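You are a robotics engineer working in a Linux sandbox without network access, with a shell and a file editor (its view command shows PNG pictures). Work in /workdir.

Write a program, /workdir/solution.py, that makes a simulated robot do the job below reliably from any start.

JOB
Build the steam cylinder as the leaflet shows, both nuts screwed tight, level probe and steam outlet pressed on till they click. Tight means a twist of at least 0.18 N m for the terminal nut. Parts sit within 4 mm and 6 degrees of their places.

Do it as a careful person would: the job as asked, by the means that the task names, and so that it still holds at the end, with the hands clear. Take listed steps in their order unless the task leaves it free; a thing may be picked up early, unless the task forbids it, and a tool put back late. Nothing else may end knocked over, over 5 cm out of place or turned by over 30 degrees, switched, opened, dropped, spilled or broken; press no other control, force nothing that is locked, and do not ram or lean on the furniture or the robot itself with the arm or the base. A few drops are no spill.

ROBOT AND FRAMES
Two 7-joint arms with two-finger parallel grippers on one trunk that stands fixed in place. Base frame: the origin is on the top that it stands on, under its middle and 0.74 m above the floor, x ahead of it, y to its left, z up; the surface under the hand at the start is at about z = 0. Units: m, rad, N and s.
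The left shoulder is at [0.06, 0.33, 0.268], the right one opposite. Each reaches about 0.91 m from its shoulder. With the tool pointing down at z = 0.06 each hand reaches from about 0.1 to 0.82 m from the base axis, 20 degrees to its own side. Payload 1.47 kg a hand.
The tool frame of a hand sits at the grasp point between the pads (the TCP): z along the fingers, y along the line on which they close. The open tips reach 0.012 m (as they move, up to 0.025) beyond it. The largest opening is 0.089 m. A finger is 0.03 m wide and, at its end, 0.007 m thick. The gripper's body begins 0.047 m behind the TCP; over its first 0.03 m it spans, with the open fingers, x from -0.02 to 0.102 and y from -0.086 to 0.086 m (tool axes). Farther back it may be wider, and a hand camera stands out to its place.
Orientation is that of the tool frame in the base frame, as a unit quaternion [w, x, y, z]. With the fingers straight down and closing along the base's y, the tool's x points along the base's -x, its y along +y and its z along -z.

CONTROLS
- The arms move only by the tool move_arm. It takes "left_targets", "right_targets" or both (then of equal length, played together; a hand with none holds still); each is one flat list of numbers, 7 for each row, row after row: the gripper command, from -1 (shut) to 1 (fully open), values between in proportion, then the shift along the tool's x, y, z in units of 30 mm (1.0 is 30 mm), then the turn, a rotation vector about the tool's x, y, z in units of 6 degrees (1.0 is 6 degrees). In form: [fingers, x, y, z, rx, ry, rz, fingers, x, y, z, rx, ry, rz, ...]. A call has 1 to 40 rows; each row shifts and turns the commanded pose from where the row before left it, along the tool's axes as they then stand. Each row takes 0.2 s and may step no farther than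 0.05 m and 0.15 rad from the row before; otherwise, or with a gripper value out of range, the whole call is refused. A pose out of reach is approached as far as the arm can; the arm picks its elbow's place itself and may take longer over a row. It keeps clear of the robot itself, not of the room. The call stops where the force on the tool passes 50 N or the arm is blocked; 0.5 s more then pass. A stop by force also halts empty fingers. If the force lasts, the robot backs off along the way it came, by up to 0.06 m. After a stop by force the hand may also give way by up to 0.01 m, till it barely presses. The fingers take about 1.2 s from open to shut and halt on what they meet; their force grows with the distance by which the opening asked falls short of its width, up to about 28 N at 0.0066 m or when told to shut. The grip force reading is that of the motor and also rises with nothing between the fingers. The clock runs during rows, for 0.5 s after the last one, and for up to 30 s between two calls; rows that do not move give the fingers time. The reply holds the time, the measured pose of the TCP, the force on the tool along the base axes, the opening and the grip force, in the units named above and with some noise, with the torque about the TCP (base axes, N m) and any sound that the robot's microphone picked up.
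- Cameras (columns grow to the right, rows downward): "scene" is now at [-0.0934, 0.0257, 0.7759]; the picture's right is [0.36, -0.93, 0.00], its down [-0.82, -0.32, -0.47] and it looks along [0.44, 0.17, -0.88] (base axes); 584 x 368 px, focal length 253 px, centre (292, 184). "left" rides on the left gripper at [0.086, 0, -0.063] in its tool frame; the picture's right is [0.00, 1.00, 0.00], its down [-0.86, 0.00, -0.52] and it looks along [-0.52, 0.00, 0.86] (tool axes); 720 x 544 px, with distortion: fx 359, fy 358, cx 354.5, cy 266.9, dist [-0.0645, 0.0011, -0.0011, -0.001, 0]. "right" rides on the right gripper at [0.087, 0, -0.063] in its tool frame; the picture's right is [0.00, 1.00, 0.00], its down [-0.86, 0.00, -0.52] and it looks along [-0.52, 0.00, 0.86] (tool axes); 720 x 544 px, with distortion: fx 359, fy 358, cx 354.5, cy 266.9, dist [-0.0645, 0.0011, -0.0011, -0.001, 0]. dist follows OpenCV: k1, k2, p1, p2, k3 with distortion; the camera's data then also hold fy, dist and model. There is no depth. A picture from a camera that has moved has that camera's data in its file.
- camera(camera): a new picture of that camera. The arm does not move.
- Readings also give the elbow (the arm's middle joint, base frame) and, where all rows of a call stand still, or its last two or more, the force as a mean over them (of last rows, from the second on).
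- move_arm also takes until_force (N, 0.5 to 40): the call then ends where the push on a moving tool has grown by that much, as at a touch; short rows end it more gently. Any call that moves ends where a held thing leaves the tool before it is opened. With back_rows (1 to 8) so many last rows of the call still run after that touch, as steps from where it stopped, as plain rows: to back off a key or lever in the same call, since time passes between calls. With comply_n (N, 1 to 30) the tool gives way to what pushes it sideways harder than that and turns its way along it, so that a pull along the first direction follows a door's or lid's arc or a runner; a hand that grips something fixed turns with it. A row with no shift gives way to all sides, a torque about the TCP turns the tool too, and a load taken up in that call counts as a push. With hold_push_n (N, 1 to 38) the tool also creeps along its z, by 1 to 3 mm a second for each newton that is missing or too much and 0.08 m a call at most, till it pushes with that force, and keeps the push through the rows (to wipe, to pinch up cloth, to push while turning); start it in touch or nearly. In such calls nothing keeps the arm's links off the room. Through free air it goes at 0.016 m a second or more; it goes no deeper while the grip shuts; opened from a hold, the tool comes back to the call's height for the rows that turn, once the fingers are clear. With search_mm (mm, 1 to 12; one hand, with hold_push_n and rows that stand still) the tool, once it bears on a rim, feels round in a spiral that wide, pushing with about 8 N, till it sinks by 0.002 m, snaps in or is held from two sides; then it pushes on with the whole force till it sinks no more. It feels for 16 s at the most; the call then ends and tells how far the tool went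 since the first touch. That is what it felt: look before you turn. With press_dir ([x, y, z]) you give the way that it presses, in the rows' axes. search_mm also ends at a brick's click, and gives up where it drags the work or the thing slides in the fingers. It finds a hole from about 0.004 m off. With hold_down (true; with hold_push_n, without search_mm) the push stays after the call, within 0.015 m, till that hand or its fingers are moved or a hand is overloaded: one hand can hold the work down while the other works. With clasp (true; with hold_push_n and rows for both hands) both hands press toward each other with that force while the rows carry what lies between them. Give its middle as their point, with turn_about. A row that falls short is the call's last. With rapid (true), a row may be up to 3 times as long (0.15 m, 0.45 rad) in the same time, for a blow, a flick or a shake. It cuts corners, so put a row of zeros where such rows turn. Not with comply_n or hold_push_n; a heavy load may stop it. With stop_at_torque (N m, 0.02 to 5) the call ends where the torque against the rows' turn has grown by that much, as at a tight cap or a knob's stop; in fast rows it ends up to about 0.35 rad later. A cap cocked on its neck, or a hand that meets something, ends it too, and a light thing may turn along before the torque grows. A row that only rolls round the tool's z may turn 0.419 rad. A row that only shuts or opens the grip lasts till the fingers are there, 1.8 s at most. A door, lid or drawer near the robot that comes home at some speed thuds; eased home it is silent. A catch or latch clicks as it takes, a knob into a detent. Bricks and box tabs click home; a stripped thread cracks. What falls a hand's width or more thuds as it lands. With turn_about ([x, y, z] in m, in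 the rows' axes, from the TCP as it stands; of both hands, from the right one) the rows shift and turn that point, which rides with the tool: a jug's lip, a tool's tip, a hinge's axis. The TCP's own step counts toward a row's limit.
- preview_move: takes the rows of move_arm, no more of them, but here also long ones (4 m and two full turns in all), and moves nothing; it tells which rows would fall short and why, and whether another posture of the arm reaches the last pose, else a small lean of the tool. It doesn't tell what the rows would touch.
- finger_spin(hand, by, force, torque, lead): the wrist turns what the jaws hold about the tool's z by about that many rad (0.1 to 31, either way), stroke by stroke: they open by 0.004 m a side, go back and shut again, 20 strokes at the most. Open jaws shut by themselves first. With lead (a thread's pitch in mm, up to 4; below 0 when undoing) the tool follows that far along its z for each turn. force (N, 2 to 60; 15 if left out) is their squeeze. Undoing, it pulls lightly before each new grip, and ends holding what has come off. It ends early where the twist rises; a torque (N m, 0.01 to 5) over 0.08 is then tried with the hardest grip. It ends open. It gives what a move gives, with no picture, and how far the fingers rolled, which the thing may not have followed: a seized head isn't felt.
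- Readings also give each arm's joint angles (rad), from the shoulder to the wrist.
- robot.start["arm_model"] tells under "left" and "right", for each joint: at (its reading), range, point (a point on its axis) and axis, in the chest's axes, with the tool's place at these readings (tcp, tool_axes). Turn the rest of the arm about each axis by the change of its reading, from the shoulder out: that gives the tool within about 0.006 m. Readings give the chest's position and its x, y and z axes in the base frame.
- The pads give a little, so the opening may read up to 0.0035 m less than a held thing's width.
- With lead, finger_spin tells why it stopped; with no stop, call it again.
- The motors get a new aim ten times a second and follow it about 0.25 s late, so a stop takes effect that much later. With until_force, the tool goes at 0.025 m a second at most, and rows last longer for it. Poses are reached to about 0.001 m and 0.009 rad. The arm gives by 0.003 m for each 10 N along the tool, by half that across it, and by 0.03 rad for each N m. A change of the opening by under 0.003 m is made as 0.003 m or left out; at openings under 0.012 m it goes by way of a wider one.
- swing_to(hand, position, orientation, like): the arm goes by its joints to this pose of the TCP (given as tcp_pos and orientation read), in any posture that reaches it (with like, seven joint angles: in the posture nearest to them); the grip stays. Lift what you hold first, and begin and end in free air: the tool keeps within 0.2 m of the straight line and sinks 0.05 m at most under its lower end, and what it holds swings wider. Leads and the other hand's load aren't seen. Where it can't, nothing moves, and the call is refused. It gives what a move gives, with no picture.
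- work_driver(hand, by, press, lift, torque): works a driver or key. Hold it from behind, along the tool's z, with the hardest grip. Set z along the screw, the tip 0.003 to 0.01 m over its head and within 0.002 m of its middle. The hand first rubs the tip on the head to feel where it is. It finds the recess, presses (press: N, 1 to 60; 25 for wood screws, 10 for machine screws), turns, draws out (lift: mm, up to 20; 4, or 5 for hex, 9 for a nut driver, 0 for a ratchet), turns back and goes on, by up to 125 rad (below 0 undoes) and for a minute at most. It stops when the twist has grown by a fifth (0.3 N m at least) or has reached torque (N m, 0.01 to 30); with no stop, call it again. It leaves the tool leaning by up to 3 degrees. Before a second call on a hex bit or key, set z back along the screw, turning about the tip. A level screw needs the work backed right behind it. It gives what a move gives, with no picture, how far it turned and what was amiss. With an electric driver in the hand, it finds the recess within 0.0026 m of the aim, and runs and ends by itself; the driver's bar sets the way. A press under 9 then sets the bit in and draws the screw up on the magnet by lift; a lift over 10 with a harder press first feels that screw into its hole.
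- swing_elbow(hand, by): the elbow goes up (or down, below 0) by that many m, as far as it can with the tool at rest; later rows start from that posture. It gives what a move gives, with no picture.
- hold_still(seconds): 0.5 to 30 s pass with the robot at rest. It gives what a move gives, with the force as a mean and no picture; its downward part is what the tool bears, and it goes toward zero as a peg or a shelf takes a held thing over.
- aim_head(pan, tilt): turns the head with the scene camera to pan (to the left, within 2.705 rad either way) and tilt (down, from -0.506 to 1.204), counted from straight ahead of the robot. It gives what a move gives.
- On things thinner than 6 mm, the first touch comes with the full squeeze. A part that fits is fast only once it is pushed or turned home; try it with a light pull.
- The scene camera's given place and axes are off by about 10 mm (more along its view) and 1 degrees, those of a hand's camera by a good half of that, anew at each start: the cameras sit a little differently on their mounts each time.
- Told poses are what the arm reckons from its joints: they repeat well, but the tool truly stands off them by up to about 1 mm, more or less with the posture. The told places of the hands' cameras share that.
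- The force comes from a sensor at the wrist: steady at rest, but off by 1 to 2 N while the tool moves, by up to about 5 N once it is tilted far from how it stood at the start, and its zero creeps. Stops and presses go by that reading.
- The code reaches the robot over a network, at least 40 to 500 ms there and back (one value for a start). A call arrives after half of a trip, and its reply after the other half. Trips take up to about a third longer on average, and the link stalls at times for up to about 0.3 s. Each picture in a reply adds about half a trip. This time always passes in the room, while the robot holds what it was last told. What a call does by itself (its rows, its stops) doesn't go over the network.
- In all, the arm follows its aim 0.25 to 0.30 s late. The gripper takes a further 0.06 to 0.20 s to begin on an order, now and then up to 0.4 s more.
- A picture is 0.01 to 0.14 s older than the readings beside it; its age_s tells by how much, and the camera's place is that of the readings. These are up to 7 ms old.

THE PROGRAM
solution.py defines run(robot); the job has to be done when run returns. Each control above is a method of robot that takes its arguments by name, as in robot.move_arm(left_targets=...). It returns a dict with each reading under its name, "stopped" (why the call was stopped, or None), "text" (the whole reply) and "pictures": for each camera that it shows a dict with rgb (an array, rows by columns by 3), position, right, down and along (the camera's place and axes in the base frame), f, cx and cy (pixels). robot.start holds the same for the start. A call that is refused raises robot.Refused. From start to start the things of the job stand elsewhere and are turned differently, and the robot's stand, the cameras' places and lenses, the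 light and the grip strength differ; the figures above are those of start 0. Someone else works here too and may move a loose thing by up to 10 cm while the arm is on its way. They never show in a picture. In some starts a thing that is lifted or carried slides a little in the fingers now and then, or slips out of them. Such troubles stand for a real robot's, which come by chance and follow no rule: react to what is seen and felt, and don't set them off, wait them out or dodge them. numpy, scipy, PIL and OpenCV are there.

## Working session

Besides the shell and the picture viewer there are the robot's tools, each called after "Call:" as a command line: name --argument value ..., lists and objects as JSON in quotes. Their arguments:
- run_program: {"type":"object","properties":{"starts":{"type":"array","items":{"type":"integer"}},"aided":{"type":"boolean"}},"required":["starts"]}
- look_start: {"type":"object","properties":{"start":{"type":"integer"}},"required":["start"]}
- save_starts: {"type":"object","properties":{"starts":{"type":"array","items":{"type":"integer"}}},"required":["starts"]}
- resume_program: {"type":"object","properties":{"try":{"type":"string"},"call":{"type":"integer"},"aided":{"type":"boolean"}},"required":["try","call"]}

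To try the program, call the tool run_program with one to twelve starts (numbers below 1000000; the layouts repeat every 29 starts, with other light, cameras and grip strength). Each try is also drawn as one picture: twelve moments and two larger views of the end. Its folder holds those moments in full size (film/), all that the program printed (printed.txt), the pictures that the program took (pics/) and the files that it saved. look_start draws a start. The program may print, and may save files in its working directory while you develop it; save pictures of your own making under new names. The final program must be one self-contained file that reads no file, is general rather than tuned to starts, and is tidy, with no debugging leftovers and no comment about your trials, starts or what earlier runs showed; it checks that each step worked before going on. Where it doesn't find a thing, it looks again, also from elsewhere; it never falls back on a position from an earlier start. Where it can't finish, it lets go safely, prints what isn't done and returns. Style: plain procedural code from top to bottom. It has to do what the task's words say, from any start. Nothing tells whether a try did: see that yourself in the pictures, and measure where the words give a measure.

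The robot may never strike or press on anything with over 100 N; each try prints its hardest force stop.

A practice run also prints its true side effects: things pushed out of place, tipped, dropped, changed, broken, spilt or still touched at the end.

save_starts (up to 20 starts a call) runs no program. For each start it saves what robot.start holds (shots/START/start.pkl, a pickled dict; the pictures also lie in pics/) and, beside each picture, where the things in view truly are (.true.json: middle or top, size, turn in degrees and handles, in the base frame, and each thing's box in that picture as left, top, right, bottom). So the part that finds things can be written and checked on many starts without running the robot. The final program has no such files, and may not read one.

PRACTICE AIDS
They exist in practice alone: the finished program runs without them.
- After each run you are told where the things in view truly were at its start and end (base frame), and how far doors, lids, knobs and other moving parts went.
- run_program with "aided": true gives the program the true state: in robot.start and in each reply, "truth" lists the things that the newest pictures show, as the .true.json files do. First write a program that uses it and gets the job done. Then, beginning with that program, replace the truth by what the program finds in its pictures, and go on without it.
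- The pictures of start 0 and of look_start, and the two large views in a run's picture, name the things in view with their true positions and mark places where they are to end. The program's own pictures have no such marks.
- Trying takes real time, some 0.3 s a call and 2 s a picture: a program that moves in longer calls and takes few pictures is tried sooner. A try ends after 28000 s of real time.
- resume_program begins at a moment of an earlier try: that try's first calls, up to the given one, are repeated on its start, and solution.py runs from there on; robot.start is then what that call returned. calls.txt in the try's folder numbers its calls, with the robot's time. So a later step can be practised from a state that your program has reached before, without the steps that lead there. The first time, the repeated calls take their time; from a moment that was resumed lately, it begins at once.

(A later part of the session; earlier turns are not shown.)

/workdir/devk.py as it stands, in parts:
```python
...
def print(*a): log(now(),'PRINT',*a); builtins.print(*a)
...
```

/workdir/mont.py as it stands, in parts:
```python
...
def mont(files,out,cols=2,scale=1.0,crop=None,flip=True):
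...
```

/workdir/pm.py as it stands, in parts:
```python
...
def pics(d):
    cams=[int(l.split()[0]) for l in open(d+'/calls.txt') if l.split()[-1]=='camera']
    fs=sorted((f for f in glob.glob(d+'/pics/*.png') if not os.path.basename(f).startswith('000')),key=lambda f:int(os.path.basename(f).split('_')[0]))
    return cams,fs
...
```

```bash
cd /workdir; cat src/h_move.py src/i_handle.py
```

```text
# ---------------------------------------------------------------- getting about

PARKING = {"left": hand_pose((0.3, 0.55, 0.33), 180), "right": hand_pose((0.3, -0.52, 0.33), 180)}
HELD = {}  # the grasp by which a hand holds a part


def riding(hand):
    """Points of the hand and of what it holds, in the tool's frame."""
    return load_points(HELD[hand]) if hand in HELD else hand_shape(0.018)["points"]


def has_hold(hand, grasp):
    return abs(reading(hand, "gripper_width") - grasp["width"]) < 0.0035


def check_hold(hand):
    if hand in HELD and not has_hold(hand, HELD[hand]):
        raise Trouble("the %s has slipped" % HELD[hand]["kind"])


def creep(hand, goal, force=8, step=0.005):
    """Moves slowly and stops at a touch. True if the way was free."""
    stopped = move(hand, goal, step, until_force=force)["stopped"]
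    check_hold(hand)
    return not stopped


def glide(hand, goal, force=8):
    """Moves slowly along a way that should be free."""
    if not creep(hand, goal, force):
        raise Trouble("the %s hand met something on its way" % hand)


def whole_room():
    """The obstacles for brisk moves. They include the room over the cylinder, where a part may just have been set."""
    return obstacles() + [shape([tube(62, 133, 1000 * OVER_STUDS)], SCENE["shell"])]


def is_free(hand, pose, room, margin):
    """Whether the hand, with its load or at any opening, stays margin away from the room and twice that above it."""
    pose = shift(z=-2 * margin) @ pose
    if hand not in HELD:
        return is_clear(hand_shape(FULL_OPENING, 0), pose, room, margin)
    return (is_clear(hand_shape(HELD[hand]["width"]), pose, room, margin)
            and is_clear(part_shape(HELD[hand]["kind"]), pose @ HELD[hand]["grip"], room, margin))


def hover_over(hand, tool):
    """The lowest pose straight above this one from which the way up is free."""
    room, hover = whole_room(), raised(tool, riding(hand), TRAVEL_LEVEL)
    for height in np.arange(0, hover[2, 3] - tool[2, 3], 0.015)[::-1]:
        if not is_free(hand, shift(z=height) @ tool, room, 0.012):
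            break
        hover = shift(z=height) @ tool
    return hover


def is_at(hand, goal):
    return is_near(AIM[hand], goal, 0.0005, 0.1)


def go_straight(hand, goal):
    """Moves briskly to goal if the straight way is free and in reach. True if the hand is there."""
    if not is_at(hand, goal):
        room, way = whole_room(), poses_between(AIM[hand], goal, 0.02)[1:-1]
        if not (all(is_free(hand, pose, room, 0.006) for pose in way) and reachable(hand, goal)):
            return False
        move(hand, goal)
        check_hold(hand)
    return True


def keeps_posture(hand, goal):
    """Whether all joints turn smoothly on the straight way to goal."""
    joints = [reading(hand, "joint angles")] + [posture(hand, pose) for pose in poses_between(AIM[hand], goal, 0.03)]
    return all(angles is not None for angles in joints) and abs(np.diff(joints, axis=0)).max() < 0.5


def travel(hand, goal):
    """Swings to goal; where that is refused, by way of a pose halfway there. True if the hand is there."""
    half = shift(*(goal - AIM[hand])[:3, 3] / 2)
    stops = [raised(pose, riding(hand), TRAVEL_LEVEL) for pose in (inverse(half) @ goal, half @ AIM[hand])]
    arrived = swing(hand, goal) or any(swing(hand, stop) and swing(hand, goal) for stop in stops)
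    check_hold(hand)
    return arrived


def rise(hand):
    """Rises slowly while things are near; a part that catches on its way up gets a second pull."""
    hover = hover_over(hand, AIM[hand])
    if not (is_at(hand, hover) or creep(hand, hover, 15)):
        glide(hand, hover, 15)


def lift_clear(hand):
    """Rises until the hand and its load are above everything on the board."""
    rise(hand)
    if not any(go_straight(hand, top) for top in tops(hand, AIM[hand], riding(hand))):
        raise Trouble("the %s hand cannot rise" % hand)


def park(hand):
    if not is_at(hand, PARKING[hand]):
        lift_clear(hand)
        if not travel(hand, PARKING[hand]):
            raise Trouble("the %s hand cannot get out of the way" % hand)


def approach(hand, goal, opening):
    """Brings the hand to goal from above, with this opening. False if the arm cannot get there."""
    park(other_hand(hand))
    rise(hand)
    hover, near = hover_over(hand, goal), np.linalg.norm((AIM[hand] - goal)[:2, 3]) < 0.09
    if not (near and keeps_posture(hand, hover) and go_straight(hand, hover)):
        lift_clear(hand)
        if not any(travel(hand, top) and go_straight(hand, hover) for top in islice(tops(hand, goal, riding(hand)), 3)):
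            return False
    if opening != OPENING[hand]:
        jaws(hand, opening)
    if not is_at(hand, goal):
        if not reachable(hand, goal):
            return False
        glide(hand, goal)
    return True


# ---------------------------------------------------------------- looking round

CAMERA = (0.086, 0, -0.063)  # in the tool's frame
OVERVIEW_LINES = {"left": (0.26, 0.12), "right": (-0.22, -0.04)}
OVERVIEWS = ((0.36, 0, -20), (0.28, 180, -10), (0.4, 90, -10))  # x, yaw and lean of the hand, one for each round
SEARCH_ORDER = ("electrode", "strainer", "lid", "gasket", "bar", "outlet", "probe", "washer", "nut")


def views_from(hand, tools):
    return [look(hand) for tool in tools if approach(hand, tool, FULL_OPENING)]


def overview(hand, x, yaw, lean):
    return views_from(hand, [hand_pose((x, y, 0.31), yaw, lean) for y in OVERVIEW_LINES[hand]])


def views_round_shell(hand):
    place = SCENE["shell"][:3, 3]
    yaws = outward_heading(hand, place) + np.array([45, 135, 225, 315])
    return views_from(hand, [hand_pose((*place[:2], 0.28), yaw) for yaw in yaws])


def get_bearings():
    """Finds the shell, the board and the leaflet, and measures how both cameras sit. Gives the views of the board."""
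    BUILT[:] = [dict(solid) for solid in SOLIDS["shell"]]
    for viewpoint in OVERVIEWS:
        views = []
        for hand in HANDS:
            far_views = overview(hand, *viewpoint)
            MOUNT[hand] = np.eye(4)
            if not views:
                _, SCENE["shell"] = find_shell(far_views)
            round_views = views_round_shell(hand)
            if len(round_views) < 3 or calibrate(hand, round_views, far_views) < SURE:
                break
            views += far_views
        else:
            if find_leaflet(views):
                return views
    raise Trouble("the cylinder shell or its leaflet was not found")


def close_views(point, without=None):
    """Two views of the point from near by and from different sides, as far as the arms allow."""
    room, opened, crown, views = obstacles(without), hand_shape(FULL_OPENING), point + 0.006 * UP, []
    options = [(hand, hand_pose(point, yaw, lean) @ shift(z=-distance), distance)
               for hand, yaw, lean, distance in product(HANDS, range(0, 360, 45), (0, -20), (0.12, 0.2, 0.28))]
    for hand, tool, _ in sorted(options, key=lambda option: strain(*option[:2]) + 15 * option[2]):
        if views and (hand != views[0]["hand"] or tool[:3, 1] @ views[0]["tool"][:3, 1] > 0.2
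                      or np.linalg.norm(apply(tool - views[0]["tool"], CAMERA)[:2]) < 0.08):
            continue
        hidden = any(hidden_by(solid, apply(inverse(pose), [crown]), apply(inverse(pose) @ tool, CAMERA))[0]
                     for solids, pose in bodies(without) for solid in solids)
        if (not hidden and is_clear(opened, shift(z=-0.02) @ tool, room, 0.012)
                and in_reach(hand, tool, opened["points"], room)):
            views += views_from(hand, [tool])
            if len(views) == 2:
                break
    return views


def inspect(part):
    """Looks closely at a part and notes how it lies. False if it is not there."""
    point, points = middle(**part), apply(part["pose"], part_shape(part["kind"])["points"])
    views = close_views(point, part) or close_views(points[np.argmax(points[:, 2])], part)
    score, pose = identify(views, part["kind"], point, 0.014, part)
    if score > PLAUSIBLE:
        if part["kind"] in FLAT and tilt(pose) > 90:
            pose = turned_over(part["kind"], pose)
        gap = support_gap(part["kind"], pose)
        part["pose"] = shift(z=-gap) @ pose if abs(gap) < 0.003 and not hangs(part["kind"], pose) else pose
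    return score > PLAUSIBLE


def is_new(part):
    """Whether the part lies neither where a known one does nor on the seat of its twin."""
    known = [middle(other["kind"], other["pose"]) for other in LOOSE]
    known += [apply(SCENE["shell"], np.array(step[1:4]) / 1000)
              for step in STEPS if step[0] == part["kind"] and step[2]]
    return all(np.linalg.norm((place - middle(part["kind"], part["pose"]))[:2]) > 0.014 for place in known)


def note_parts(views, kind, count, urgent):
    """Notes up to count parts of this kind; it looks closely at those that are doubtful or urgent."""
    for score, pose in leads(views, kind, count):
        part = {"kind": kind, "pose": pose}
        if is_new(part) and ((score > SURE and not urgent) or inspect(part)) and is_new(part):
            LOOSE.append(part)
            count -= 1
            if not count:
                break


def take_stock(kinds, views=None):
    """Finds where these parts lie, looking again from elsewhere, and into the shell, for any that is missing."""
    LOOSE.clear()
    for attempt, viewpoint in enumerate(OVERVIEWS):
        if attempt or not views:
            views = [view for hand in HANDS for view in overview(hand, *viewpoint)]
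        if attempt:
            views += views_round_shell(HANDS[attempt % 2])
        for kind in SEARCH_ORDER:
            if missing := kinds.count(kind) - sum(part["kind"] == kind for part in LOOSE):
                note_parts(views, kind, missing, kind == kinds[0])
        if len(LOOSE) == len(kinds):
            break


def review_cylinder(views, others):
    """Measures anew where the cylinder stands."""
    _, SCENE["shell"] = refine(views, BUILT, SCENE["shell"], (1, 1, 0.5, 0.01, 0.01, 0.5), others, SCENE["shell"])


def review_pins(views, others):
    """Measures anew how the pins in the cylinder lean."""
    for pin in BUILT:
        if pin["name"] in PINS and not pin.get("held"):
            rest = [([solid for solid in BUILT if solid is not pin], SCENE["shell"])]
            score, pose = follow(views, [pin], SCENE["shell"], 0.006, (1, 1, 0.01, 0.01, 0.01, 0.01), others + rest)
            if score > PLAUSIBLE:
                pin["centre"] = apply(inverse(SCENE["shell"]) @ pose, pin["centre"])


# ---------------------------------------------------------------- handling a part

def come_down_on(part, grasp):
    """Brings the open fingers round the part, after a last look. False if the arm cannot get there."""
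    hand, kind = grasp["hand"], part["kind"]
    near = grasp["tool"] @ shift(z=-0.045) if hangs(**part) else shift(z=0.045) @ grasp["tool"]
    if not approach(hand, near, grasp["opening"]) or not reachable(hand, grasp["tool"]):
        FAILED.append((hand, grasp["tool"]))
        return False
    spreads = (1.5, 1.5, 0.01, 0.01, 0.01, 0.01)
    score, pose = follow([look(hand)], SOLIDS[kind], part["pose"], 0.005, spreads, bodies(part))
    if score < 0.6 * PLAUSIBLE:
        raise Trouble("the %s is no longer where it was" % kind)
    grasp["tool"] = pose @ inverse(part["pose"]) @ grasp["tool"]
    creep(hand, shift(z=-0.0007) @ grasp["tool"], 4, 0.004)
    if AIM[hand][2, 3] > grasp["tool"][2, 3] + 0.003:
        FAILED.append((hand, grasp["tool"]))
        raise Trouble("the fingers met something on their way to the %s" % kind)
    return True


def pick(part, grasp):
    """Takes the part. False if the arm cannot get there."""
    hand = grasp["hand"]
    if not come_down_on(part, grasp):
        return False
    jaws(hand, 0)
    if not has_hold(hand, grasp):
        jaws(hand, grasp["opening"])
        FAILED.append((hand, grasp["tool"]))
        raise Trouble("the fingers missed the %s" % part["kind"])
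    across, _, along = apply(inverse(tool_pose(hand)), grasp["tool"][:3, 3])
    HELD[hand] = dict(grasp, planned=grasp["grip"], grip=shift(across, 0, along) @ grasp["grip"])
    LOOSE[:] = [other for other in LOOSE if other is not part]
    if is_hooked(part):  # up off the stud, then out from under the rim
        creep(hand, shift(z=0.025) @ AIM[hand])
        creep(hand, shift(*0.025 * unit((part["pose"] - SCENE["shell"])[:2, 3])) @ AIM[hand])
    return True


def pick_by_plan(part, options):
    """Takes the part by the first of these plans that works out. Gives the hand and the goal."""
    return next(((grasp["hand"], goal) for grasp, goal in islice(options, 15) if pick(part, grasp)), (None, None))


def measure_twist(view, grip):
    """By how many degrees an electrode has turned about its stud in the fingers."""
    asides = nudge(np.outer(np.linspace(-0.0015, 0.0015, 11), np.r_[view["tool"][:3, 1], 0, 0, 0]))

    def match(angle):
        pose = view["tool"] @ grip @ about_z(angle)
        points, normals = outline(view, [PLATE_TOP], pose, [(SOLIDS["electrode"][:2], pose)])
        matches = agreement(view, "sharp", project(view, points, asides @ pose), normals)
        return matches.sum(axis=1).max() / (len(points) + 5)

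    return max(range(-25, 26), key=lambda angle: match(angle) - 0.01 * abs(angle))


def measure_grip(view, grasp):
    """How the part sits in the fingers; it may have slid down. An electrode, seen edge on, shows only its twist."""
    if grasp["kind"] == "electrode":
        upright = tilt(view["tool"] @ grasp["grip"]) < 45
        return grasp["grip"] @ about_z(measure_twist(view, grasp["grip"]) if upright else 0)
    solids, others = SOLIDS[grasp["kind"]], bodies()
    pad = view["tool"] @ grasp["pad"]
    level_pad = pad @ about_y(lean_of(pad))
    fits = []
    for slide in np.arange(0, 0.016, 0.003):
        guess = shift(z=-slide) @ view["tool"] @ grasp["planned"]
        _, pose = scan([view], solids, guess, 0.0015, others, level_pad[:3, 1:3].T)
        score, pose = refine([view], solids, pose, (0.002, 0.4, 1, 0.3, 0.002, 1.5), others, level_pad)
        fits.append((score - 4 * slide, pose))
    score, pose = best(fits)
    return inverse(view["tool"]) @ pose if score > PLAUSIBLE else grasp["planned"]


def present(hand, goal, height):
    """Brings the held part this high above the goal. Gives the view from there and the tool's pose at the goal."""
    grasp = HELD[hand]
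    for tool in islice(placements(dict(grasp, grip=grasp["planned"]), goal, obstacles()), 8):
        if approach(hand, shift(z=height) @ tool, 0) and reachable(hand, tool):
            view = look(hand)
            grasp["grip"] = measure_grip(view, grasp)
            return view, tool @ grasp["planned"] @ inverse(grasp["grip"])
        FAILED.append((hand, tool))
    raise Trouble("the %s cannot be brought to its place in this grip" % grasp["kind"])


def release(hand):
    jaws(hand, HELD.pop(hand)["width"] + 0.007)
    rise(hand)


def lay_down(hand, spot):
    """Lays the held part on the board. Gives it as a loose part."""
    _, tool = present(hand, spot, 0.03)
    glide(hand, shift(z=0.015) @ tool)
    fingers_free = raised(shift(z=-0.002) @ tool, hand_shape(HELD[hand]["width"])["points"], BOARD_TOP + GROUND_GAP)
    creep(hand, fingers_free, 3, 0.002)
    part = {"kind": HELD[hand]["kind"], "pose": spot["pose"]}
    LOOSE.insert(0, part)
    release(hand)
    return part


def make_room(part, seat):
    """Lays aside a part that is in the way of gripping this one. True if the way is then free."""
    for other in sorted(LOOSE, key=lambda other: np.linalg.norm(middle(**other) - middle(**part)))[1:3]:
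        if any(plans(part, seat, obstacles(part, other))) and inspect(other):
            kind, room = other["kind"], obstacles(other)
            spots = [spot for part_tilt in STAGES.get(kind, (0,)) for spot in free_spots(kind, part_tilt, room)
                     if np.linalg.norm(middle(kind, spot["pose"]) - middle(**part)) > 0.14]
            hand, spot = pick_by_plan(other, transfers(kind, other["pose"], spots, room, (ROOMY, TIGHT)))
            if hand:
                lay_down(hand, spot)
                break
    return any(plans(part, seat, obstacles(part)))


def draw_out(part):
    """Draws a part that cannot be gripped into the open, with a light press on its top. True if it did."""
    kind = part["kind"]
    if kind in ("gasket", "lid", "electrode") or (kind == "strainer" and tilt(part["pose"]) < 45):
        return False
    for hand, start, end, pose in islice(drags(kind, part["pose"], obstacles(part)), 4):
        if approach(hand, shift(z=0.02) @ start, 0) and reachable(hand, start) and reachable(hand, end):
            if not creep(hand, shift(z=-0.008) @ start, 2, 0.002):
                down = (AIM[hand][:3, :3].T @ -UP).tolist()
                move(hand, shift(*(end - start)[:3, 3]) @ AIM[hand], 0.004, hold_push_n=3, press_dir=down)
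                part["pose"] = pose
            move(hand, shift(z=0.02) @ AIM[hand], 0.005)
            return True
    return False


def let_go():
    """Puts back whatever is still between the fingers, and lifts the hands clear."""
    for hand, grasp in list(HELD.items()):
        with suppress(Trouble):
            grasp["width"], tool = jaws(hand, 0), grasp["tool"] @ grasp["planned"] @ inverse(grasp["grip"])
            if grasp["width"] > 0.002 and approach(hand, shift(z=0.06) @ tool, 0):
                creep(hand, shift(z=-0.002) @ tool, 4, 0.003)
        release(hand)
    for hand in HANDS:
        lift_clear(hand)
```

```bash
cd /workdir; cat src/j_build.py; cat rp.py pm.py; cat mock.py
```

```text
# ---------------------------------------------------------------- the steps of the leaflet

MOST_SETBACKS = 8  # in one step


def place_of(step):
    """The part's pose in the cylinder's frame."""
    return shift(*np.array(step[1:4]) / 1000) @ about_z(step[4])


def seat_of(step):
    """The goal at which the part is let go."""
    lean = {"electrode": 42, "probe": 36, "outlet": 36}.get(step[0], 8)
    return goal_at(step[0], SCENE["shell"] @ shift(z=LET_GO.get(step[0], 0)) @ place_of(step), -lean, lean)


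def gates(step):
    """Where the part's bottom has to be when it meets each of its guides, in the base frame."""
    reach = 0.06 if step[0] in ("bar", "lid") else 0.01
    for name in GUIDES[step[0]]:
        guides = [solid for solid in BUILT if solid["name"] == name
                  and np.linalg.norm((solid["centre"] - place_of(step)[:3, 3])[:2]) < reach]
        yield apply(SCENE["shell"], [*np.mean([solid["centre"][:2] for solid in guides], axis=0), top_of(guides[0])])


def sink(hand, gate, level):
    """Lowers the tool from a gate's level to this one, feeling its way where the part catches. True if it gets in."""
    def gets_below(height):
        creep(hand, shift(z=min(0, level - 0.002 - AIM[hand][2, 3])) @ AIM[hand], 7, 0.003)
        return tool_pose(hand)[2, 3] < height

    start, inside = AIM[hand], max(gate - 0.0075, level + 0.003)
    if HELD[hand]["kind"] != "electrode":
        if gets_below(level + 0.0025):
            return True
        move(hand, AIM[hand], hold_push_n=8, search_mm=4, press_dir=(AIM[hand][:3, :3].T @ -UP).tolist())
        return gets_below(inside)
    # An electrode would turn in the fingers if it were dragged, so it is lifted between tries.
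    for x, y in ((0, 0.002), (0, -0.002), (0.002, 0), (-0.002, 0), (0, 0)):
        if gets_below(inside):
            return True
        move(hand, shift(z=start[2, 3] - AIM[hand][2, 3]) @ AIM[hand], 0.005)
        move(hand, shift(x, y) @ start)
    return False


def thread_in(hand, gate_tools, seated_tool):
    """Lowers the held part past each of its guides in turn. True if it reaches its seat."""
    creep(hand, shift(z=0.005) @ gate_tools[0], 4)
    settle(hand, gate_tools[0], HELD[hand]["grip"][:3, 3])
    for above, below in zip(gate_tools, gate_tools[1:]):
        if not (sink(hand, above[2, 3], below[2, 3] + 0.006)
                and creep(hand, shift(*(below - above)[:2, 3]) @ AIM[hand], 10)):
            return False
    return sink(hand, gate_tools[-1][2, 3], seated_tool[2, 3])


def insert(hand, step):
    """Lowers the held part into its seat and lets it go."""
    for _ in range(3):
        seat, before = seat_of(step), SCENE["shell"]
        view, tool = present(hand, seat, next(gates(step))[2] - seat["pose"][2, 3] + HOVER.get(step[0], 0.022))
        grip = HELD[hand]["grip"]
        review_cylinder([view], [(SOLIDS[step[0]], view["tool"] @ grip)])
        tool = SCENE["shell"] @ inverse(before) @ tool
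        if thread_in(hand, [shift(*(gate - (tool @ grip)[:3, 3])) @ tool for gate in gates(step)], tool):
            release(hand)
            return
        glide(hand, shift(z=view["tool"][2, 3] - AIM[hand][2, 3]) @ AIM[hand], 15)
    raise Trouble("the %s does not go into its place" % step[0])


def find_seated(step):
    """Looks for the step's part in its place, home or not. Gives its pose, or None."""
    kind, home = step[0], SCENE["shell"] @ place_of(step)
    views, others = close_views(np.r_[home[:2, 3], 0.19]), bodies()
    if not views:
        return None
    fits = [follow(views, SOLIDS[kind], shift(z=height) @ home, 0.005, (1.5, 1.5, 1.5, 2, 2, 2), others)
            for height in np.arange(0, LET_GO.get(kind, 0) + 0.002, 0.003)]
    score, pose = which_way_up(views, kind, best(by_colour(views, kind, fit, others) for fit in fits), others)
    others = [(SOLIDS[kind], pose)] if score > SURE else []
    review_cylinder(views, others)
    review_pins(views, others)
    return pose if score > SURE else None


def is_home(step, pose):
    """Whether no point of the part stands much above its place."""
    points = part_shape(step[0])["points"]
    return pose is not None and (apply(pose, points) - apply(place_of(step), points))[:, 2].max() < 0.0045


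def is_started(step, pose):
    """Whether a nut stands the right way up on its stud, or a push fit on its boss."""
    return pose is not None and step[0] in ("nut", "probe", "outlet") and tilt(pose) < 90


def note_built(step, pose):
    """Adds the part to the cylinder. Its pins stand where they were measured, until the lid holds them."""
    for pin in BUILT:
        if step[0] == "lid" and pin["name"] in PINS:
            pin.update(centre=np.r_[np.round(pin["centre"][:2] / 0.05) * 0.05, pin["centre"][2]], held=True)
    for solid in SOLIDS[step[0]]:
        built = dict(placed(solid, place_of(step)), edges=solid["round"])
        if solid["name"] in PINS:
            built["centre"][:2] = apply(inverse(SCENE["shell"]) @ pose, solid["centre"])[:2]
        BUILT.append(built)


def tighten(pose):
    """Runs the nut down its stud until it takes the torque."""
    nut, room = {"kind": "nut", "pose": shift(*pose[:3, 3])}, obstacles()
    grip_point = pose[:3, 3] + (finger_reach(NUT_WIDTH) + 0.001) * UP
    options = [(hand, hand_pose(grip_point, outward_heading(hand, pose[:3, 3]) + roll - 180))
               for hand in HANDS for roll in (75, 105)]
    for hand, tool in sorted(options, key=lambda option: strain(*option)):
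        grasp = {"hand": hand, "tool": tool, "opening": NUT_WIDTH + 0.014}
        if in_reach(hand, tool, riding(hand), room) and come_down_on(nut, grasp):
            break
    else:
        FAILED.clear()
        raise Trouble("no hand can turn the nut")
    start, turned = AIM[hand], 0
    for _ in range(5):
        reply = call("finger_spin", hand=hand, by=15, force=15, torque=TIGHT_TORQUE, lead=1000 * PITCH)
        AIM[hand], OPENING[hand] = tool_pose(hand), reading(hand, "gripper_width")
        turned += reply["fingers rolled"]
        if reply["stopped"]:
            break
        move(hand, shift(z=-min(turned * PITCH / (2 * np.pi), LET_GO["nut"])) @ start)
    jaws(hand, grasp["opening"])
    lift_clear(hand)
    if "torque" not in (reply["stopped"] or ""):
        raise Trouble("the nut did not get tight")


def press_home(kind, pose):
    """Presses on the part's top with the shut fingers until it clicks."""
    room, top = obstacles(), apply(pose, UP * max(map(top_of, SOLIDS[kind])))
    options = [(hand, hand_pose(top + finger_reach(0) * UP, yaw)) for hand in HANDS for yaw in range(0, 360, 45)]
    for hand, tool in sorted(options, key=lambda option: strain(*option)):
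        if in_reach(hand, tool, riding(hand), room) and approach(hand, shift(z=0.03) @ tool, 0):
            break
    else:
        raise Trouble("no hand can press the %s" % kind)
    glide(hand, shift(z=0.008) @ tool)
    settle(hand, tool)
    free, force = np.array(reading(hand, "wrist_force")), np.zeros(3)
    creep(hand, shift(z=-0.04) @ AIM[hand], 4, 0.002)
    for _ in range(40):
        stopped = move(hand, shift(*(0.00015 * force[:2]), -0.0025) @ AIM[hand], stop_at_torque=5)["stopped"]
        force = reading(hand, "wrist_force") - free
        if CLICKS or stopped or force[2] > 46:
            break
    move(hand, shift(z=0.02) @ tool_pose(hand), 0.005)
    lift_clear(hand)
    if not CLICKS:
        raise Trouble("the %s did not click" % kind)


def in_cylinder(part):
    return np.linalg.norm((part["pose"] - SCENE["shell"])[:2, 3]) < 0.08


def bring_to_seat(step):
    """Takes a part of the step's kind to its seat, laying it down on the way where it needs another grip."""
    kind = step[0]
    part = min((part for part in LOOSE if part["kind"] == kind),
               key=lambda part: (not in_cylinder(part), tilt(part["pose"])), default=None)
    for _ in range(6):
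        if part is None or not (in_cylinder(part) or inspect(part)):
            raise Trouble("the %s was not found" % kind)
        seat = seat_of(step)
        hand, goal = pick_by_plan(part, plans(part, seat, obstacles(part)))
        if goal is seat:
            insert(hand, step)
            return
        if hand:
            part = lay_down(hand, goal)
        elif not (make_room(part, seat) or draw_out(part)):
            break
    FAILED.clear()
    raise Trouble("no way was found to grip the %s" % kind)


def do_step(index, after_trouble):
    """Does one step of the leaflet. After trouble, it first finds out how things now stand."""
    step, kind, pose = STEPS[index], STEPS[index][0], None
    if after_trouble:
        let_go()
        pose = find_seated(step)
        take_stock([later[0] for later in STEPS[index + (pose is not None):]])
        if pose is not None and not (is_home(step, pose) or is_started(step, pose)):
            LOOSE.append({"kind": kind, "pose": pose})
            pose = None
    if pose is None:
        CLICKS.clear()
        bring_to_seat(step)
        pose = find_seated(step)
    if is_started(step, pose) and kind == "nut":
        tighten(pose)
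        pose = find_seated(step)
    elif is_started(step, pose) and not (CLICKS and is_home(step, pose)):
        CLICKS.clear()
        press_home(kind, pose)
        pose = find_seated(step)
    if not is_home(step, pose):
        raise Trouble("the %s does not sit in its place" % kind)
    note_built(step, pose)
    FAILED.clear()


def run(robot):
    connect(robot)
    done, setbacks, views = 0, 0, None
    while done < len(STEPS) and setbacks < MOST_SETBACKS:
        try:
            if views is None:
                views = get_bearings()
                take_stock([step[0] for step in STEPS], views)
            do_step(done, setbacks > 0)
            done, setbacks = done + 1, 0
        except Trouble as trouble:
            setbacks += 1
            print("Setback:", trouble)
    with suppress(Trouble):
        let_go()
    for hand in HANDS:
        with suppress(Trouble):
            park(hand)
    undone = [step[0] for step in STEPS[done:]]
    print("Not done: " + ", ".join(undone) if undone else "The steam cylinder is built.")
# replay of perception on the pictures of a run without logs
exec(open('/workdir/off.py').read())
import json
_s=pickle.load(open('/workdir/shots/0/start.pkl','rb'))
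class _R: start=_s
connect(_R)
_REL={h:inverse(tool_pose(h))@make_view(h,_s['pictures'][h],None,0)['told'] for h in HANDS}
def PV(d,n,opening=FULL_OPENING):
    f=glob.glob('%s/pics/%03d_*.png'%(d,n))[0]; hand=f.split('_')[-1][:-4]
    p=json.load(open(f[:-4]+'.json')); p['rgb']=cv2.imread(f)[:,:,::-1].copy()
    v=make_view(hand,p,None,opening); v['tool']=v['told']@inverse(_REL[hand]); v['n']=n; return v
def bearings(d):
    ns=sorted(int(os.path.basename(f).split('_')[0]) for f in glob.glob(d+'/pics/*.png'))[3:15]
    vs=[PV(d,n) for n in ns]; BUILT[:]=[dict(s) for s in SOLIDS['shell']]
    _,SCENE['shell']=find_shell(vs[:2])
    for k,h in enumerate(HANDS):
        MOUNT[h]=np.eye(4); print('cal',calibrate(h,vs[6*k+2:6*k+6],vs[6*k:6*k+2]),mm(MOUNT[h]))
    far=vs[:2]+vs[6:8]; find_leaflet(far); return far
# pm.py run out.png call call ... : pictures of a run by call number
import sys,glob,cv2,numpy as np,os
from mont import mont
def pics(d):
    cams=[int(l.split()[0]) for l in open(d+'/calls.txt') if l.split()[-1]=='camera']
    fs=sorted((f for f in glob.glob(d+'/pics/*.png') if not os.path.basename(f).startswith('000')),key=lambda f:int(os.path.basename(f).split('_')[0]))
    return cams,fs
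if __name__=='__main__':
    cams,fs=pics(sys.argv[1]); print(len(cams),len(fs)); print([(c,os.path.basename(f)) for c,f in zip(cams,fs)][-100:][:40])
# kinematic mock: control flow and planning only; vision is replaced by the truth
import sys,os,glob,pickle,time
for f in sorted(glob.glob('/workdir/src/*.py')): exec(compile(open(f).read(),f,'exec'))
sys.path.insert(0,'/workdir'); from tab import load
LAY=int(sys.argv[1]); st=pickle.load(open('/workdir/shots/0/start.pkl','rb')); th=load(LAY)
HH={'strainer':108,'electrode':160,'bar':10,'gasket':5,'lid':24,'washer':5,'nut':14,'probe':56,'outlet':46}
src=open('/workdir/t8h.py').read(); exec(src[src.index('NAMES='):src.index('def setup')])
WORLD=[{'kind':k,'pose':true_pose(k,t)} for k,n in NAMES.items() for t in th.get(n,[])]
if os.environ.get('NUDGE'):
    for p in WORLD:
        if p['kind']=='probe': p['pose']=shift(*eval(os.environ['NUDGE']))@shift(.1685,.1621,.02)@about_z(-52.7)@about_y(90)
SH=shift(*th['cylinder shell'][0]['centre'][:2])
class Robot:
    Refused=type('Refused',(Exception,),{})
    start=st
    def __init__(s): s.p={}; s.w={h:FULL_OPENING for h in HANDS}; s.t=0; s.held={}; s.n=0
    def reply(s,**k):
        r=dict(stopped=None,text='',time_s=s.t,pictures={}); s.n+=1
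        for h in HANDS:
            p=s.p.setdefault(h,tool_pose(h)); x,y,z,w=Rotation.from_matrix(p[:3,:3]).as_quat()
            r.update({h+'_tcp_pos':p[:3,3].copy(),h+'_orientation':[w,x,y,z],h+'_gripper_width':s.w[h],h+'_wrist_force':[0,0,0],h+'_joint angles':(lambda j:[0]*7 if j is None else j)(posture(h,p))})
            if h in s.held: s.held[h][0]['pose']=p@s.held[h][1]
        r.update(k); return r
    def preview_move(s,**k): return {'text':'every row is in reach'}
    def swing_to(s,hand,position,orientation,like):
        w,x,y,z=orientation; p=shift(*position); p[:3,:3]=Rotation.from_quat([x,y,z,w]).as_matrix(); s.p[hand]=p; s.t+=2.5; return s.reply()
    def hold_still(s,seconds): s.t+=seconds; return s.reply()
    def camera(s,camera): return s.reply(pictures={camera:st['pictures'][camera]})
    def finger_spin(s,hand,**k): s.t+=150; return s.reply(stopped='torque',**{'fingers rolled':15})
    def move_arm(s,**k):
        h='left' if 'left_targets' in k else 'right'; rows=np.reshape(k[h+'_targets'],(-1,7)); p=s.p.setdefault(h,tool_pose(h))
        for r in rows:
            assert np.linalg.norm(r[1:4])*.03<=.05 and np.linalg.norm(r[4:])*np.radians(6)<=.15,r
            p=p@shift(*(r[1:4]*.03))@turn(r[4:]*np.radians(6)); s.t+=max(.2,np.linalg.norm(r[1:4])*.03/.025*('until_force' in k))
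        s.p[h]=p; s.t+=.8; w=(rows[-1,0]+1)/2*FULL_OPENING
        if w>0: s.held.pop(h,None); s.w[h]=w
        elif h not in s.held:
            s.w[h]=0
            if LAST and is_near(LAST[0]['tool'],p,.004,3):
                g=LAST.pop(); part=near(g['kind'],middle(g['kind'],g['tool']@g['grip'])); s.held[h]=(part,inverse(p)@part['pose']); s.w[h]=g['width']
        return s.reply(text='heard: snap' if 'stop_at_torque' in k else '')
LAST=[]
def near(kind,point): return min((p for p in WORLD if p['kind']==kind),key=lambda p:np.linalg.norm(middle(kind,p['pose'])-point))
def make_view(hand,picture,tool,opening): return dict(lens=None,hand=hand,tool=tool,opening=opening)
def find_leaflet(v): SCENE['leaflet']=SH@shift(.188,th['cylinder leaflet'][0]['centre'][1]-SH[1,3] if 'cylinder leaflet' in th else .22,.005)@about_y(30); return True
def find_shell(v): return .6,SH
def calibrate(h,a,b): SCENE.update(shell=SH,board=SH); return .6
def leads(v,kind,n): return [(.5,p['pose']) for p in WORLD if p['kind']==kind and np.linalg.norm((p['pose']-SH)[:2,3])>.08]
def identify(v,kind,point,*a): assert v; return .5,near(kind,point)['pose']
def follow(v,s,pose,*a): assert v; return .5,pose
def refine(v,s,pose,*a): return .5,pose
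def by_colour(v,k,f,o): return f
def measure_grip(v,g): return g['grip']
cd0=come_down_on
def come_down_on(part,g):
    print('   %4.0f %3.0fs %s %s y%.0f l%.0f w%.0f'%(ROBOT['robot'].t,time.process_time(),part['kind'],g['hand'],heading(g['tool'][:3,1])-90,lean_of(g['tool']),g.get('width',0)*1000)); LAST[:]=[g] if 'grip' in g else []; return cd0(part,g)
SAVE=False; os.makedirs('/tmp/mk%d'%LAY,exist_ok=True); os.chdir('/tmp/mk%d'%LAY); open('log.txt','w'); open('calls.log','w')
if len(sys.argv)>2:
    mg0=measure_grip
    def measure_grip(v,g): BEST.append(0); return mg0(v,g)
    exec(open('/workdir/devk.py').read())
if os.environ.get('FORCE'):
    tr0=transfers
    def transfers(kind,pose,goals,room,margins): return tr0(kind,pose,goals,room,(0.007,) if kind=='bar' else margins)
r=Robot(); run(r); print('layout',LAY,'robot time %.0f'%r.t,'calls',r.n,'cpu %.0f'%time.process_time())
```

View /workdir/runs/043_start261/film.png

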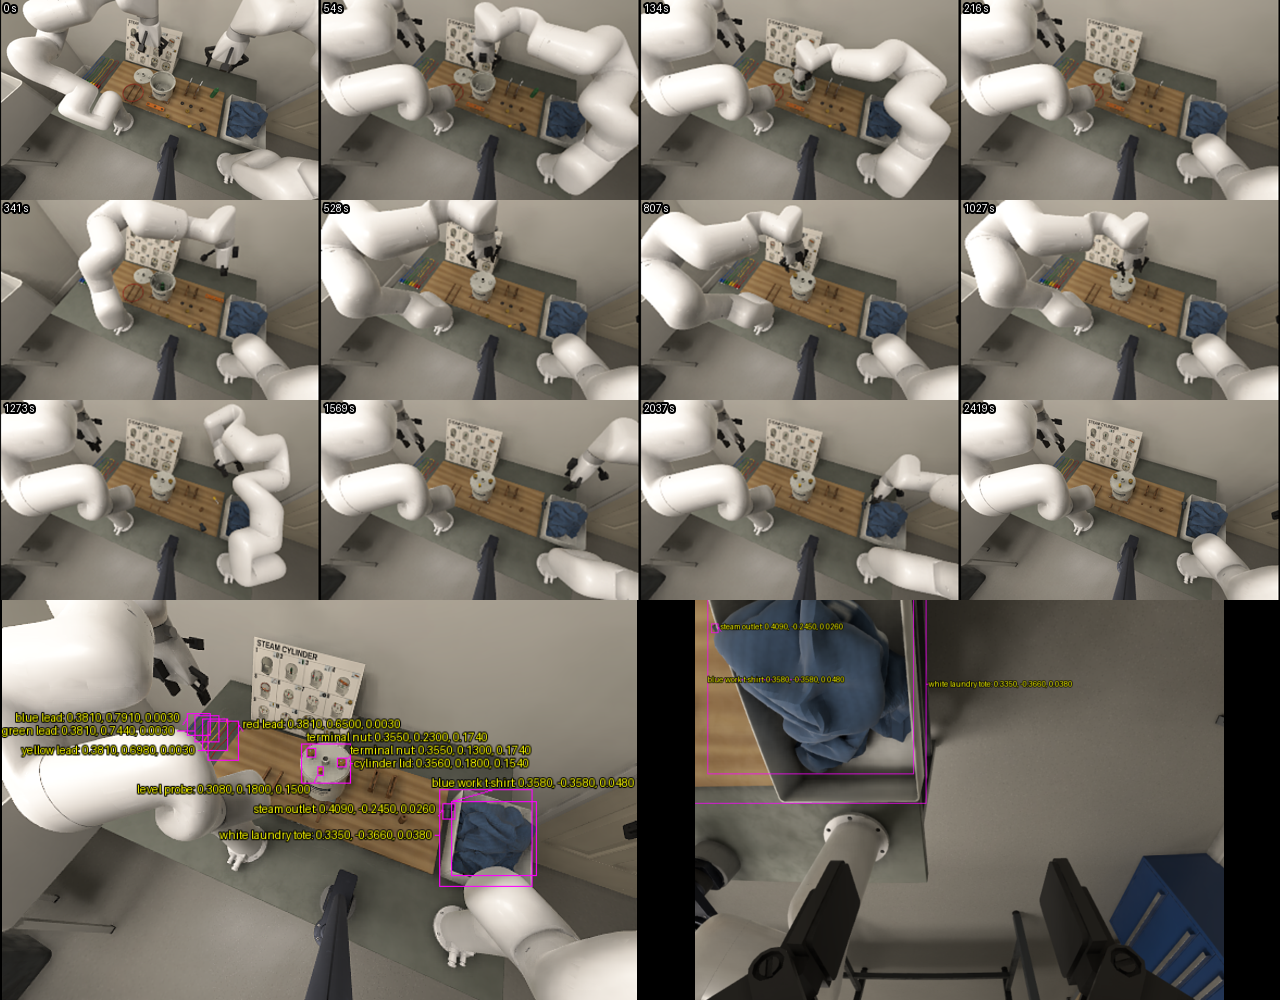

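```bash
cd /workdir; wc -l runs/043_start261/calls.txt; python3 - <<'E'
from pm import *
c,f=pics('runs/043_start261'); print(len(c),len(f))
print([(a,os.path.basename(b)[:-4]) for a,b in zip(c,f)][75:])
E
cat off.py; cat mont.py
```

```text
1257 runs/043_start261/calls.txt
258 258
[(452, '499_left'), (455, '503_left'), (462, '510_right'), (465, '513_right'), (468, '516_right'), (471, '519_right'), (479, '527_right'), (491, '540_right'), (503, '552_left'), (506, '555_left'), (513, '563_left'), (526, '578_left'), (529, '581_left'), (533, '586_left'), (536, '589_left'), (541, '594_left'), (553, '606_left'), (564, '617_left'), (567, '620_left'), (574, '628_left'), (588, '644_left'), (591, '647_left'), (595, '652_left'), (598, '655_left'), (603, '660_left'), (613, '670_left'), (625, '682_right'), (628, '685_right'), (636, '694_right'), (648, '706_right'), (663, '721_left'), (666, '724_left'), (690, '749_left'), (693, '752_left'), (697, '756_left'), (700, '759_left'), (711, '770_right'), (726, '786_left'), (729, '789_left'), (731, '791_left'), (733, '793_left'), (737, '797_right'), (739, '799_right'), (742, '802_left'), (744, '804_left'), (747, '807_right'), (749, '809_right'), (753, '813_right'), (756, '816_right'), (759, '819_right'), (762, '822_right'), (768, '829_right'), (774, '835_right'), (779, '840_left'), (781, '842_left'), (784, '845_right'), (786, '847_right'), (791, '852_left'), (794, '855_left'), (797, '858_left'), (803, '864_left'), (810, '871_right'), (816, '878_right'), (822, '884_right'), (828, '890_right'), (833, '895_left'), (836, '898_left'), (838, '900_left'), (840, '902_left'), (843, '905_right'), (845, '907_right'), (848, '910_left'), (850, '912_left'), (853, '915_right'), (855, '917_right'), (859, '921_right'), (862, '925_right'), (865, '928_right'),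 (868, '931_right'), (874, '937_right'), (880, '943_right'), (886, '949_right'), (892, '955_right'), (897, '960_left'), (900, '963_left'), (902, '965_left'), (904, '967_left'), (907, '970_right'), (909, '973_right'), (912, '976_left'), (914, '978_left'), (917, '981_right'), (919, '983_right'), (923, '987_right'), (926, '990_right'), (929, '993_right'), (932, '996_right'), (938, '1002_right'), (944, '1008_right'), (950, '1014_right'), (956, '1020_right'), (961, '1025_left'), (964, '1028_left'), (966, '1031_left'), (968, '1033_left'), (971, '1036_right'), (973, '1038_right'), (976, '1041_left'), (978, '1043_left'), (981, '1046_right'), (983, '1048_right'), (987, '1052_right'), (990, '1055_right'), (993, '1058_right'), (996, '1061_right'), (1002, '1067_right'), (1008, '1073_right'), (1014, '1079_right'), (1020, '1085_right'), (1025, '1091_left'), (1028, '1094_left'), (1030, '1096_left'), (1032, '1098_left'), (1035, '1101_right'), (1037, '1103_right'), (1040, '1106_left'), (1042, '1108_left'), (1045, '1111_right'), (1047, '1113_right'), (1051, '1117_right'), (1054, '1120_right'), (1057, '1123_right'), (1060, '1126_right'), (1066, '1132_right'), (1072, '1138_right'), (1078, '1144_right'), (1084, '1151_right'), (1089, '1156_left'), (1092, '1159_left'), (1094, '1161_left'), (1096, '1163_left'), (1099, '1166_right'), (1101, '1168_right'), (1104, '1171_left'), (1106, '1173_left'), (1109, '1176_right'), (1111, '1178_right'), (1115, '1182_right'), (1118, '1185_right'), (1121, '1188_right'), (1124, '1191_right'), (1130, '1197_right'), (1136, '1204_right'), (1142, '1210_right'), (1148, '1216_right'), (1153, '1221_left'), (1156, '1224_left'), (1158, '1226_left'), (1160, '1228_left'), (1163, '1231_right'), (1165, '1233_right'), (1168, '1236_left'), (1170, '1238_left'), (1173, '1241_right'),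 (1175, '1243_right'), (1179, '1248_right'), (1182, '1251_right'), (1185, '1254_right'), (1188, '1257_right'), (1194, '1263_right'), (1200, '1269_right'), (1205, '1274_left'), (1207, '1276_left'), (1210, '1279_right'), (1212, '1281_right'), (1217, '1286_left'), (1220, '1289_left'), (1223, '1292_left'), (1229, '1298_left'), (1236, '1305_right'), (1242, '1311_right'), (1248, '1317_right'), (1254, '1324_right')]
# offline harness
import pickle,glob,time,sys,os
for f in sorted(glob.glob('/workdir/src/*.py')): exec(compile(open(f).read(),f,'exec'))
np.set_printoptions(suppress=True,precision=2,linewidth=170)
def V(d,n):
    p=pickle.load(open('%s/%s.pkl'%(d,n),'rb')); v=make_view(p.get('hand','right'),p['pic'],p['tool'],p['w']); v['truth']=p['truth']; v['name']=n; return v
def T(d,name): return [t for t in pickle.load(open(d+'/all.pkl','rb')) if name in t['name']]
def mm(p): return (p[:3,3]*1000).round(1)
def overlay(v,bodies,others=[],scale=3,pad=15,crop=True,size=None):
    P=[project(v,outline(v,s,pose,others)[0],pose) for s,pose in bodies]; P=np.vstack(P)
    im=v['lens']['rgb'][:,:,::-1]; x0=y0=0
    if crop and len(P):
        x0,y0=np.maximum(P.min(0)-pad,0).astype(int); x1,y1=(P.max(0)+pad).astype(int); im=im[y0:y1,x0:x1]
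    if size: scale=size/max(im.shape[:2])
    im=cv2.resize(im,None,fx=scale,fy=scale,interpolation=cv2.INTER_CUBIC)
    im=(255*(im/255.)**.75).astype(np.uint8)
    for u in P-[x0,y0]: cv2.circle(im,tuple(int(round(((k+.5)*scale-.5)*16)) for k in u),16,(255,0,255),-1,cv2.LINE_AA,4)
    return im
from mont import mont
DS=sorted(glob.glob('/workdir/runs/017_*'))
def fitdims(build,par,free,data,reaches=(3,2,2),sig=1.5):
    """data: list of [views,pose,spreads,others,(mount)]; per-item pose is refitted together with the dimensions"""
    par=dict(par); par0=dict(par)
    def pts(p,sp,eye):
        out=[edges_of(s,sp,eye) for s in build(p) if s['edges']]; return np.vstack([o[0] for o in out]),np.vstack([o[1] for o in out])
    for reach in reaches:
        A=np.eye(len(free))/sig**2*4; b=np.array([(par0[k]-par[k]) for k in free])/sig**2*4; scs=[]
        for it in data:
            views,pose,spreads,others,mount=it; MOUNT.update(mount); solids=build(par)
            sc,pose=refine(views,solids,pose,spreads,others); it[1]=pose; scs.append(sc)
            sp6=np.r_[np.array(spreads[:3])/1000,np.radians(spreads[3:])]; fr=shift(*apply(pose,solids[0]['centre']))
            J=[];g=[];w=[]
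            for v in views:
                cam=camera_pose(v); eye=apply(inverse(pose),cam[:3,3]); sp=4*np.linalg.norm(eye-solids[0]['centre'])/359
                P,D=pts(par,sp,eye); ok=in_sight(v,apply(pose,P),[(solids,pose)]+others); tc=inverse(cam)@pose
                u=project(v,apply(tc,P)); al=unit(project(v,apply(tc,P+1e-4*D))-u); n=np.c_[-al[:,1],al[:,0]]
                cols=[]
                for k in free:
                    for e in (1e-4,-1e-4):
                        Q=pts({**par,k:par[k]+e},sp,eye)[0]
                        if Q.shape==P.shape: break
                    cols.append(((project(v,apply(tc,Q))-u)*n).sum(1)/e)
                for way in np.eye(6): cols.append(((project(v,apply(inverse(cam)@fr@nudge(.01*way*sp6)@inverse(fr)@pose,P))-u)*n).sum(1)/.01)
                gap,tr=nearest_edges(v,u[ok],n[ok],reach); J.append(np.array(cols).T[ok]); g.append(gap); w.append(tr/(1+(gap/(.5*reach))**2))
            J=np.vstack(J);g=np.concatenate(g);w=np.concatenate(w); H=(J.T*w)@J; r=(J.T*w)@g; k=len(free)
            Hi=np.linalg.inv(H[k:,k:]+np.eye(6)); A+=H[:k,:k]-H[:k,k:]@Hi@H[k:,:k]; b+=r[:k]-H[:k,k:]@Hi@r[k:]
        d=np.linalg.solve(A,b)
        for k,x in zip(free,d): par[k]+=x
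    print('score %.2f'%np.mean(scs),{k:(round(float(par[k]),2),round(float(s),2)) for k,s in zip(free,np.sqrt(np.diag(np.linalg.inv(A))))})
    return par
def CAL(d): 
    c=pickle.load(open('cal.pkl','rb')); return {h:c[d,h] for h in HANDS}
HH={'strainer':108,'electrode':160,'bar':10,'gasket':5,'lid':24,'washer':5,'nut':14,'probe':56,'outlet':46}
def compare(kind,pose,truth):
    c=apply(pose,[0,0,HH[kind]/2000]); ts=[t for t in truth if kind in t['name']]
    if not ts: return '%s: no truth'%kind,0
    t=min(ts,key=lambda t:np.linalg.norm(c-t['centre'])); e=(c-t['centre'])*1000
    if t['tilt']>20 and t['tilt']<160: dy=wrapped(heading(pose[:3,2])-t['yaw']-90,180)
    elif kind in('lid','bar','electrode'): dy=wrapped(heading(pose[:3,0])-t['yaw']-(0 if kind=='electrode' else 90),360 if kind=='lid' else 180)
    else: dy=0
    bad=np.linalg.norm(e)>2.5 or abs(tilt(pose)-t['tilt'])>5 or abs(dy)>4
    return '%s e%s tilt %.0f/%d dyaw %.1f'%(kind,e.round(1).tolist(),tilt(pose),t['tilt'],dy),bad
ALLK=['lid','gasket','bar','strainer','electrode','electrode','outlet','probe','washer','washer','nut','nut']
def STATE(d):
    m,w,sc,lo=pickle.load(open('/workdir/st%s.pkl'%d[-2:],'rb')); MOUNT.update(m); WHITE.update(w); SCENE.update(sc); BUILT[:]=SOLIDS['shell']; LOOSE[:]=lo
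def W(d,n,state=True):
    """view n of a dev run, with the program's state at that time"""
    if not d.startswith('/') and not d.startswith('runs'): d=glob.glob('/workdir/runs/%s_start%s'%tuple(d.split('.')))[0]
    p=pickle.load(open('%s/v%03d.pkl'%(d,n),'rb')); v=make_view(p['hand'],p['pic'],p['tool'],p['w']); v['truth']=p['truth']; v['n']=n
    if state:
        m,w,sc,b,lo,he=p['state']; MOUNT.update(m); WHITE.update(w); SCENE.update(sc); BUILT[:]=b; LOOSE[:]=lo; HELD.clear(); HELD.update(he)
    return v
def label(im,t): cv2.putText(im,str(t),(3,14),0,.5,(0,255,255),1); return im
import cv2, pickle, numpy as np, sys
def mont(files,out,cols=2,scale=1.0,crop=None,flip=True):
    ims=[]
    for f in files:
        if isinstance(f,str):
            im=pickle.load(open(f,'rb'))['pic']['rgb'][:,:,::-1] if f.endswith('pkl') else cv2.imread(f)
        else: im=f
        if crop: im=im[crop[1]:crop[3],crop[0]:crop[2]]
        if flip: im=im[::-1,::-1]
        im=cv2.resize(np.ascontiguousarray(im),None,fx=scale,fy=scale,interpolation=cv2.INTER_CUBIC if scale>1 else cv2.INTER_AREA)
        if isinstance(f,str): cv2.putText(im,f.split('/')[-1][:-4],(5,18),0,0.55,(0,255,255),1)
        ims.append(im)
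    H=max(i.shape[0] for i in ims); W=max(i.shape[1] for i in ims)
    ims=[cv2.copyMakeBorder(i,0,H-i.shape[0],0,W-i.shape[1],cv2.BORDER_CONSTANT) for i in ims]
    while len(ims)%cols: ims.append(np.zeros_like(ims[0]))
    cv2.imwrite(out,np.vstack([np.hstack(ims[i:i+cols]) for i in range(0,len(ims),cols)]))
if __name__=='__main__':
    d,out,cols,scale=sys.argv[1:5]
    mont([d+'/'+n+('' if '.' in n else '.pkl') for n in sys.argv[5:]],out,int(cols),float(scale))
```

```bash
cd /workdir; sed -n 700,730p runs/043_start261/calls.txt; python3 - <<'E'
from mont import mont
d='runs/043_start261/pics/'
mont([d+n+'.png' for n in ['756_left','759_left','770_right','797_right','829_right','835_right','1091_left','1263_right','1269_right']],'o.png',3,0.7)
E
```

```text
700 1373.8 s camera
701 1378.4 s preview_move
702 1380.2 s move_arm
703 1383.4 s swing_to
704 1386.9 s swing_to
705 1387.2 s preview_move
706 1389.5 s move_arm
707 1390.9 s move_arm
708 1391.1 s preview_move
709 1392.5 s move_arm
710 1392.7 s preview_move
711 1392.9 s camera
712 1396.3 s move_arm
713 1397.9 s move_arm
714 1400.1 s move_arm
715 1400.5 s preview_move
716 1402.9 s move_arm
717 1410.0 s swing_to
718 1410.3 s preview_move
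719 1411.8 s move_arm
720 1412.8 s move_arm
721 1413.9 s move_arm
722 1414.3 s preview_move
723 1415.8 s move_arm
724 1420.6 s swing_to
725 1423.1 s swing_to
726 1423.4 s camera
727 1423.8 s preview_move
728 1427.2 s move_arm
729 1427.4 s camera
730 1433.3 s swing_to
```

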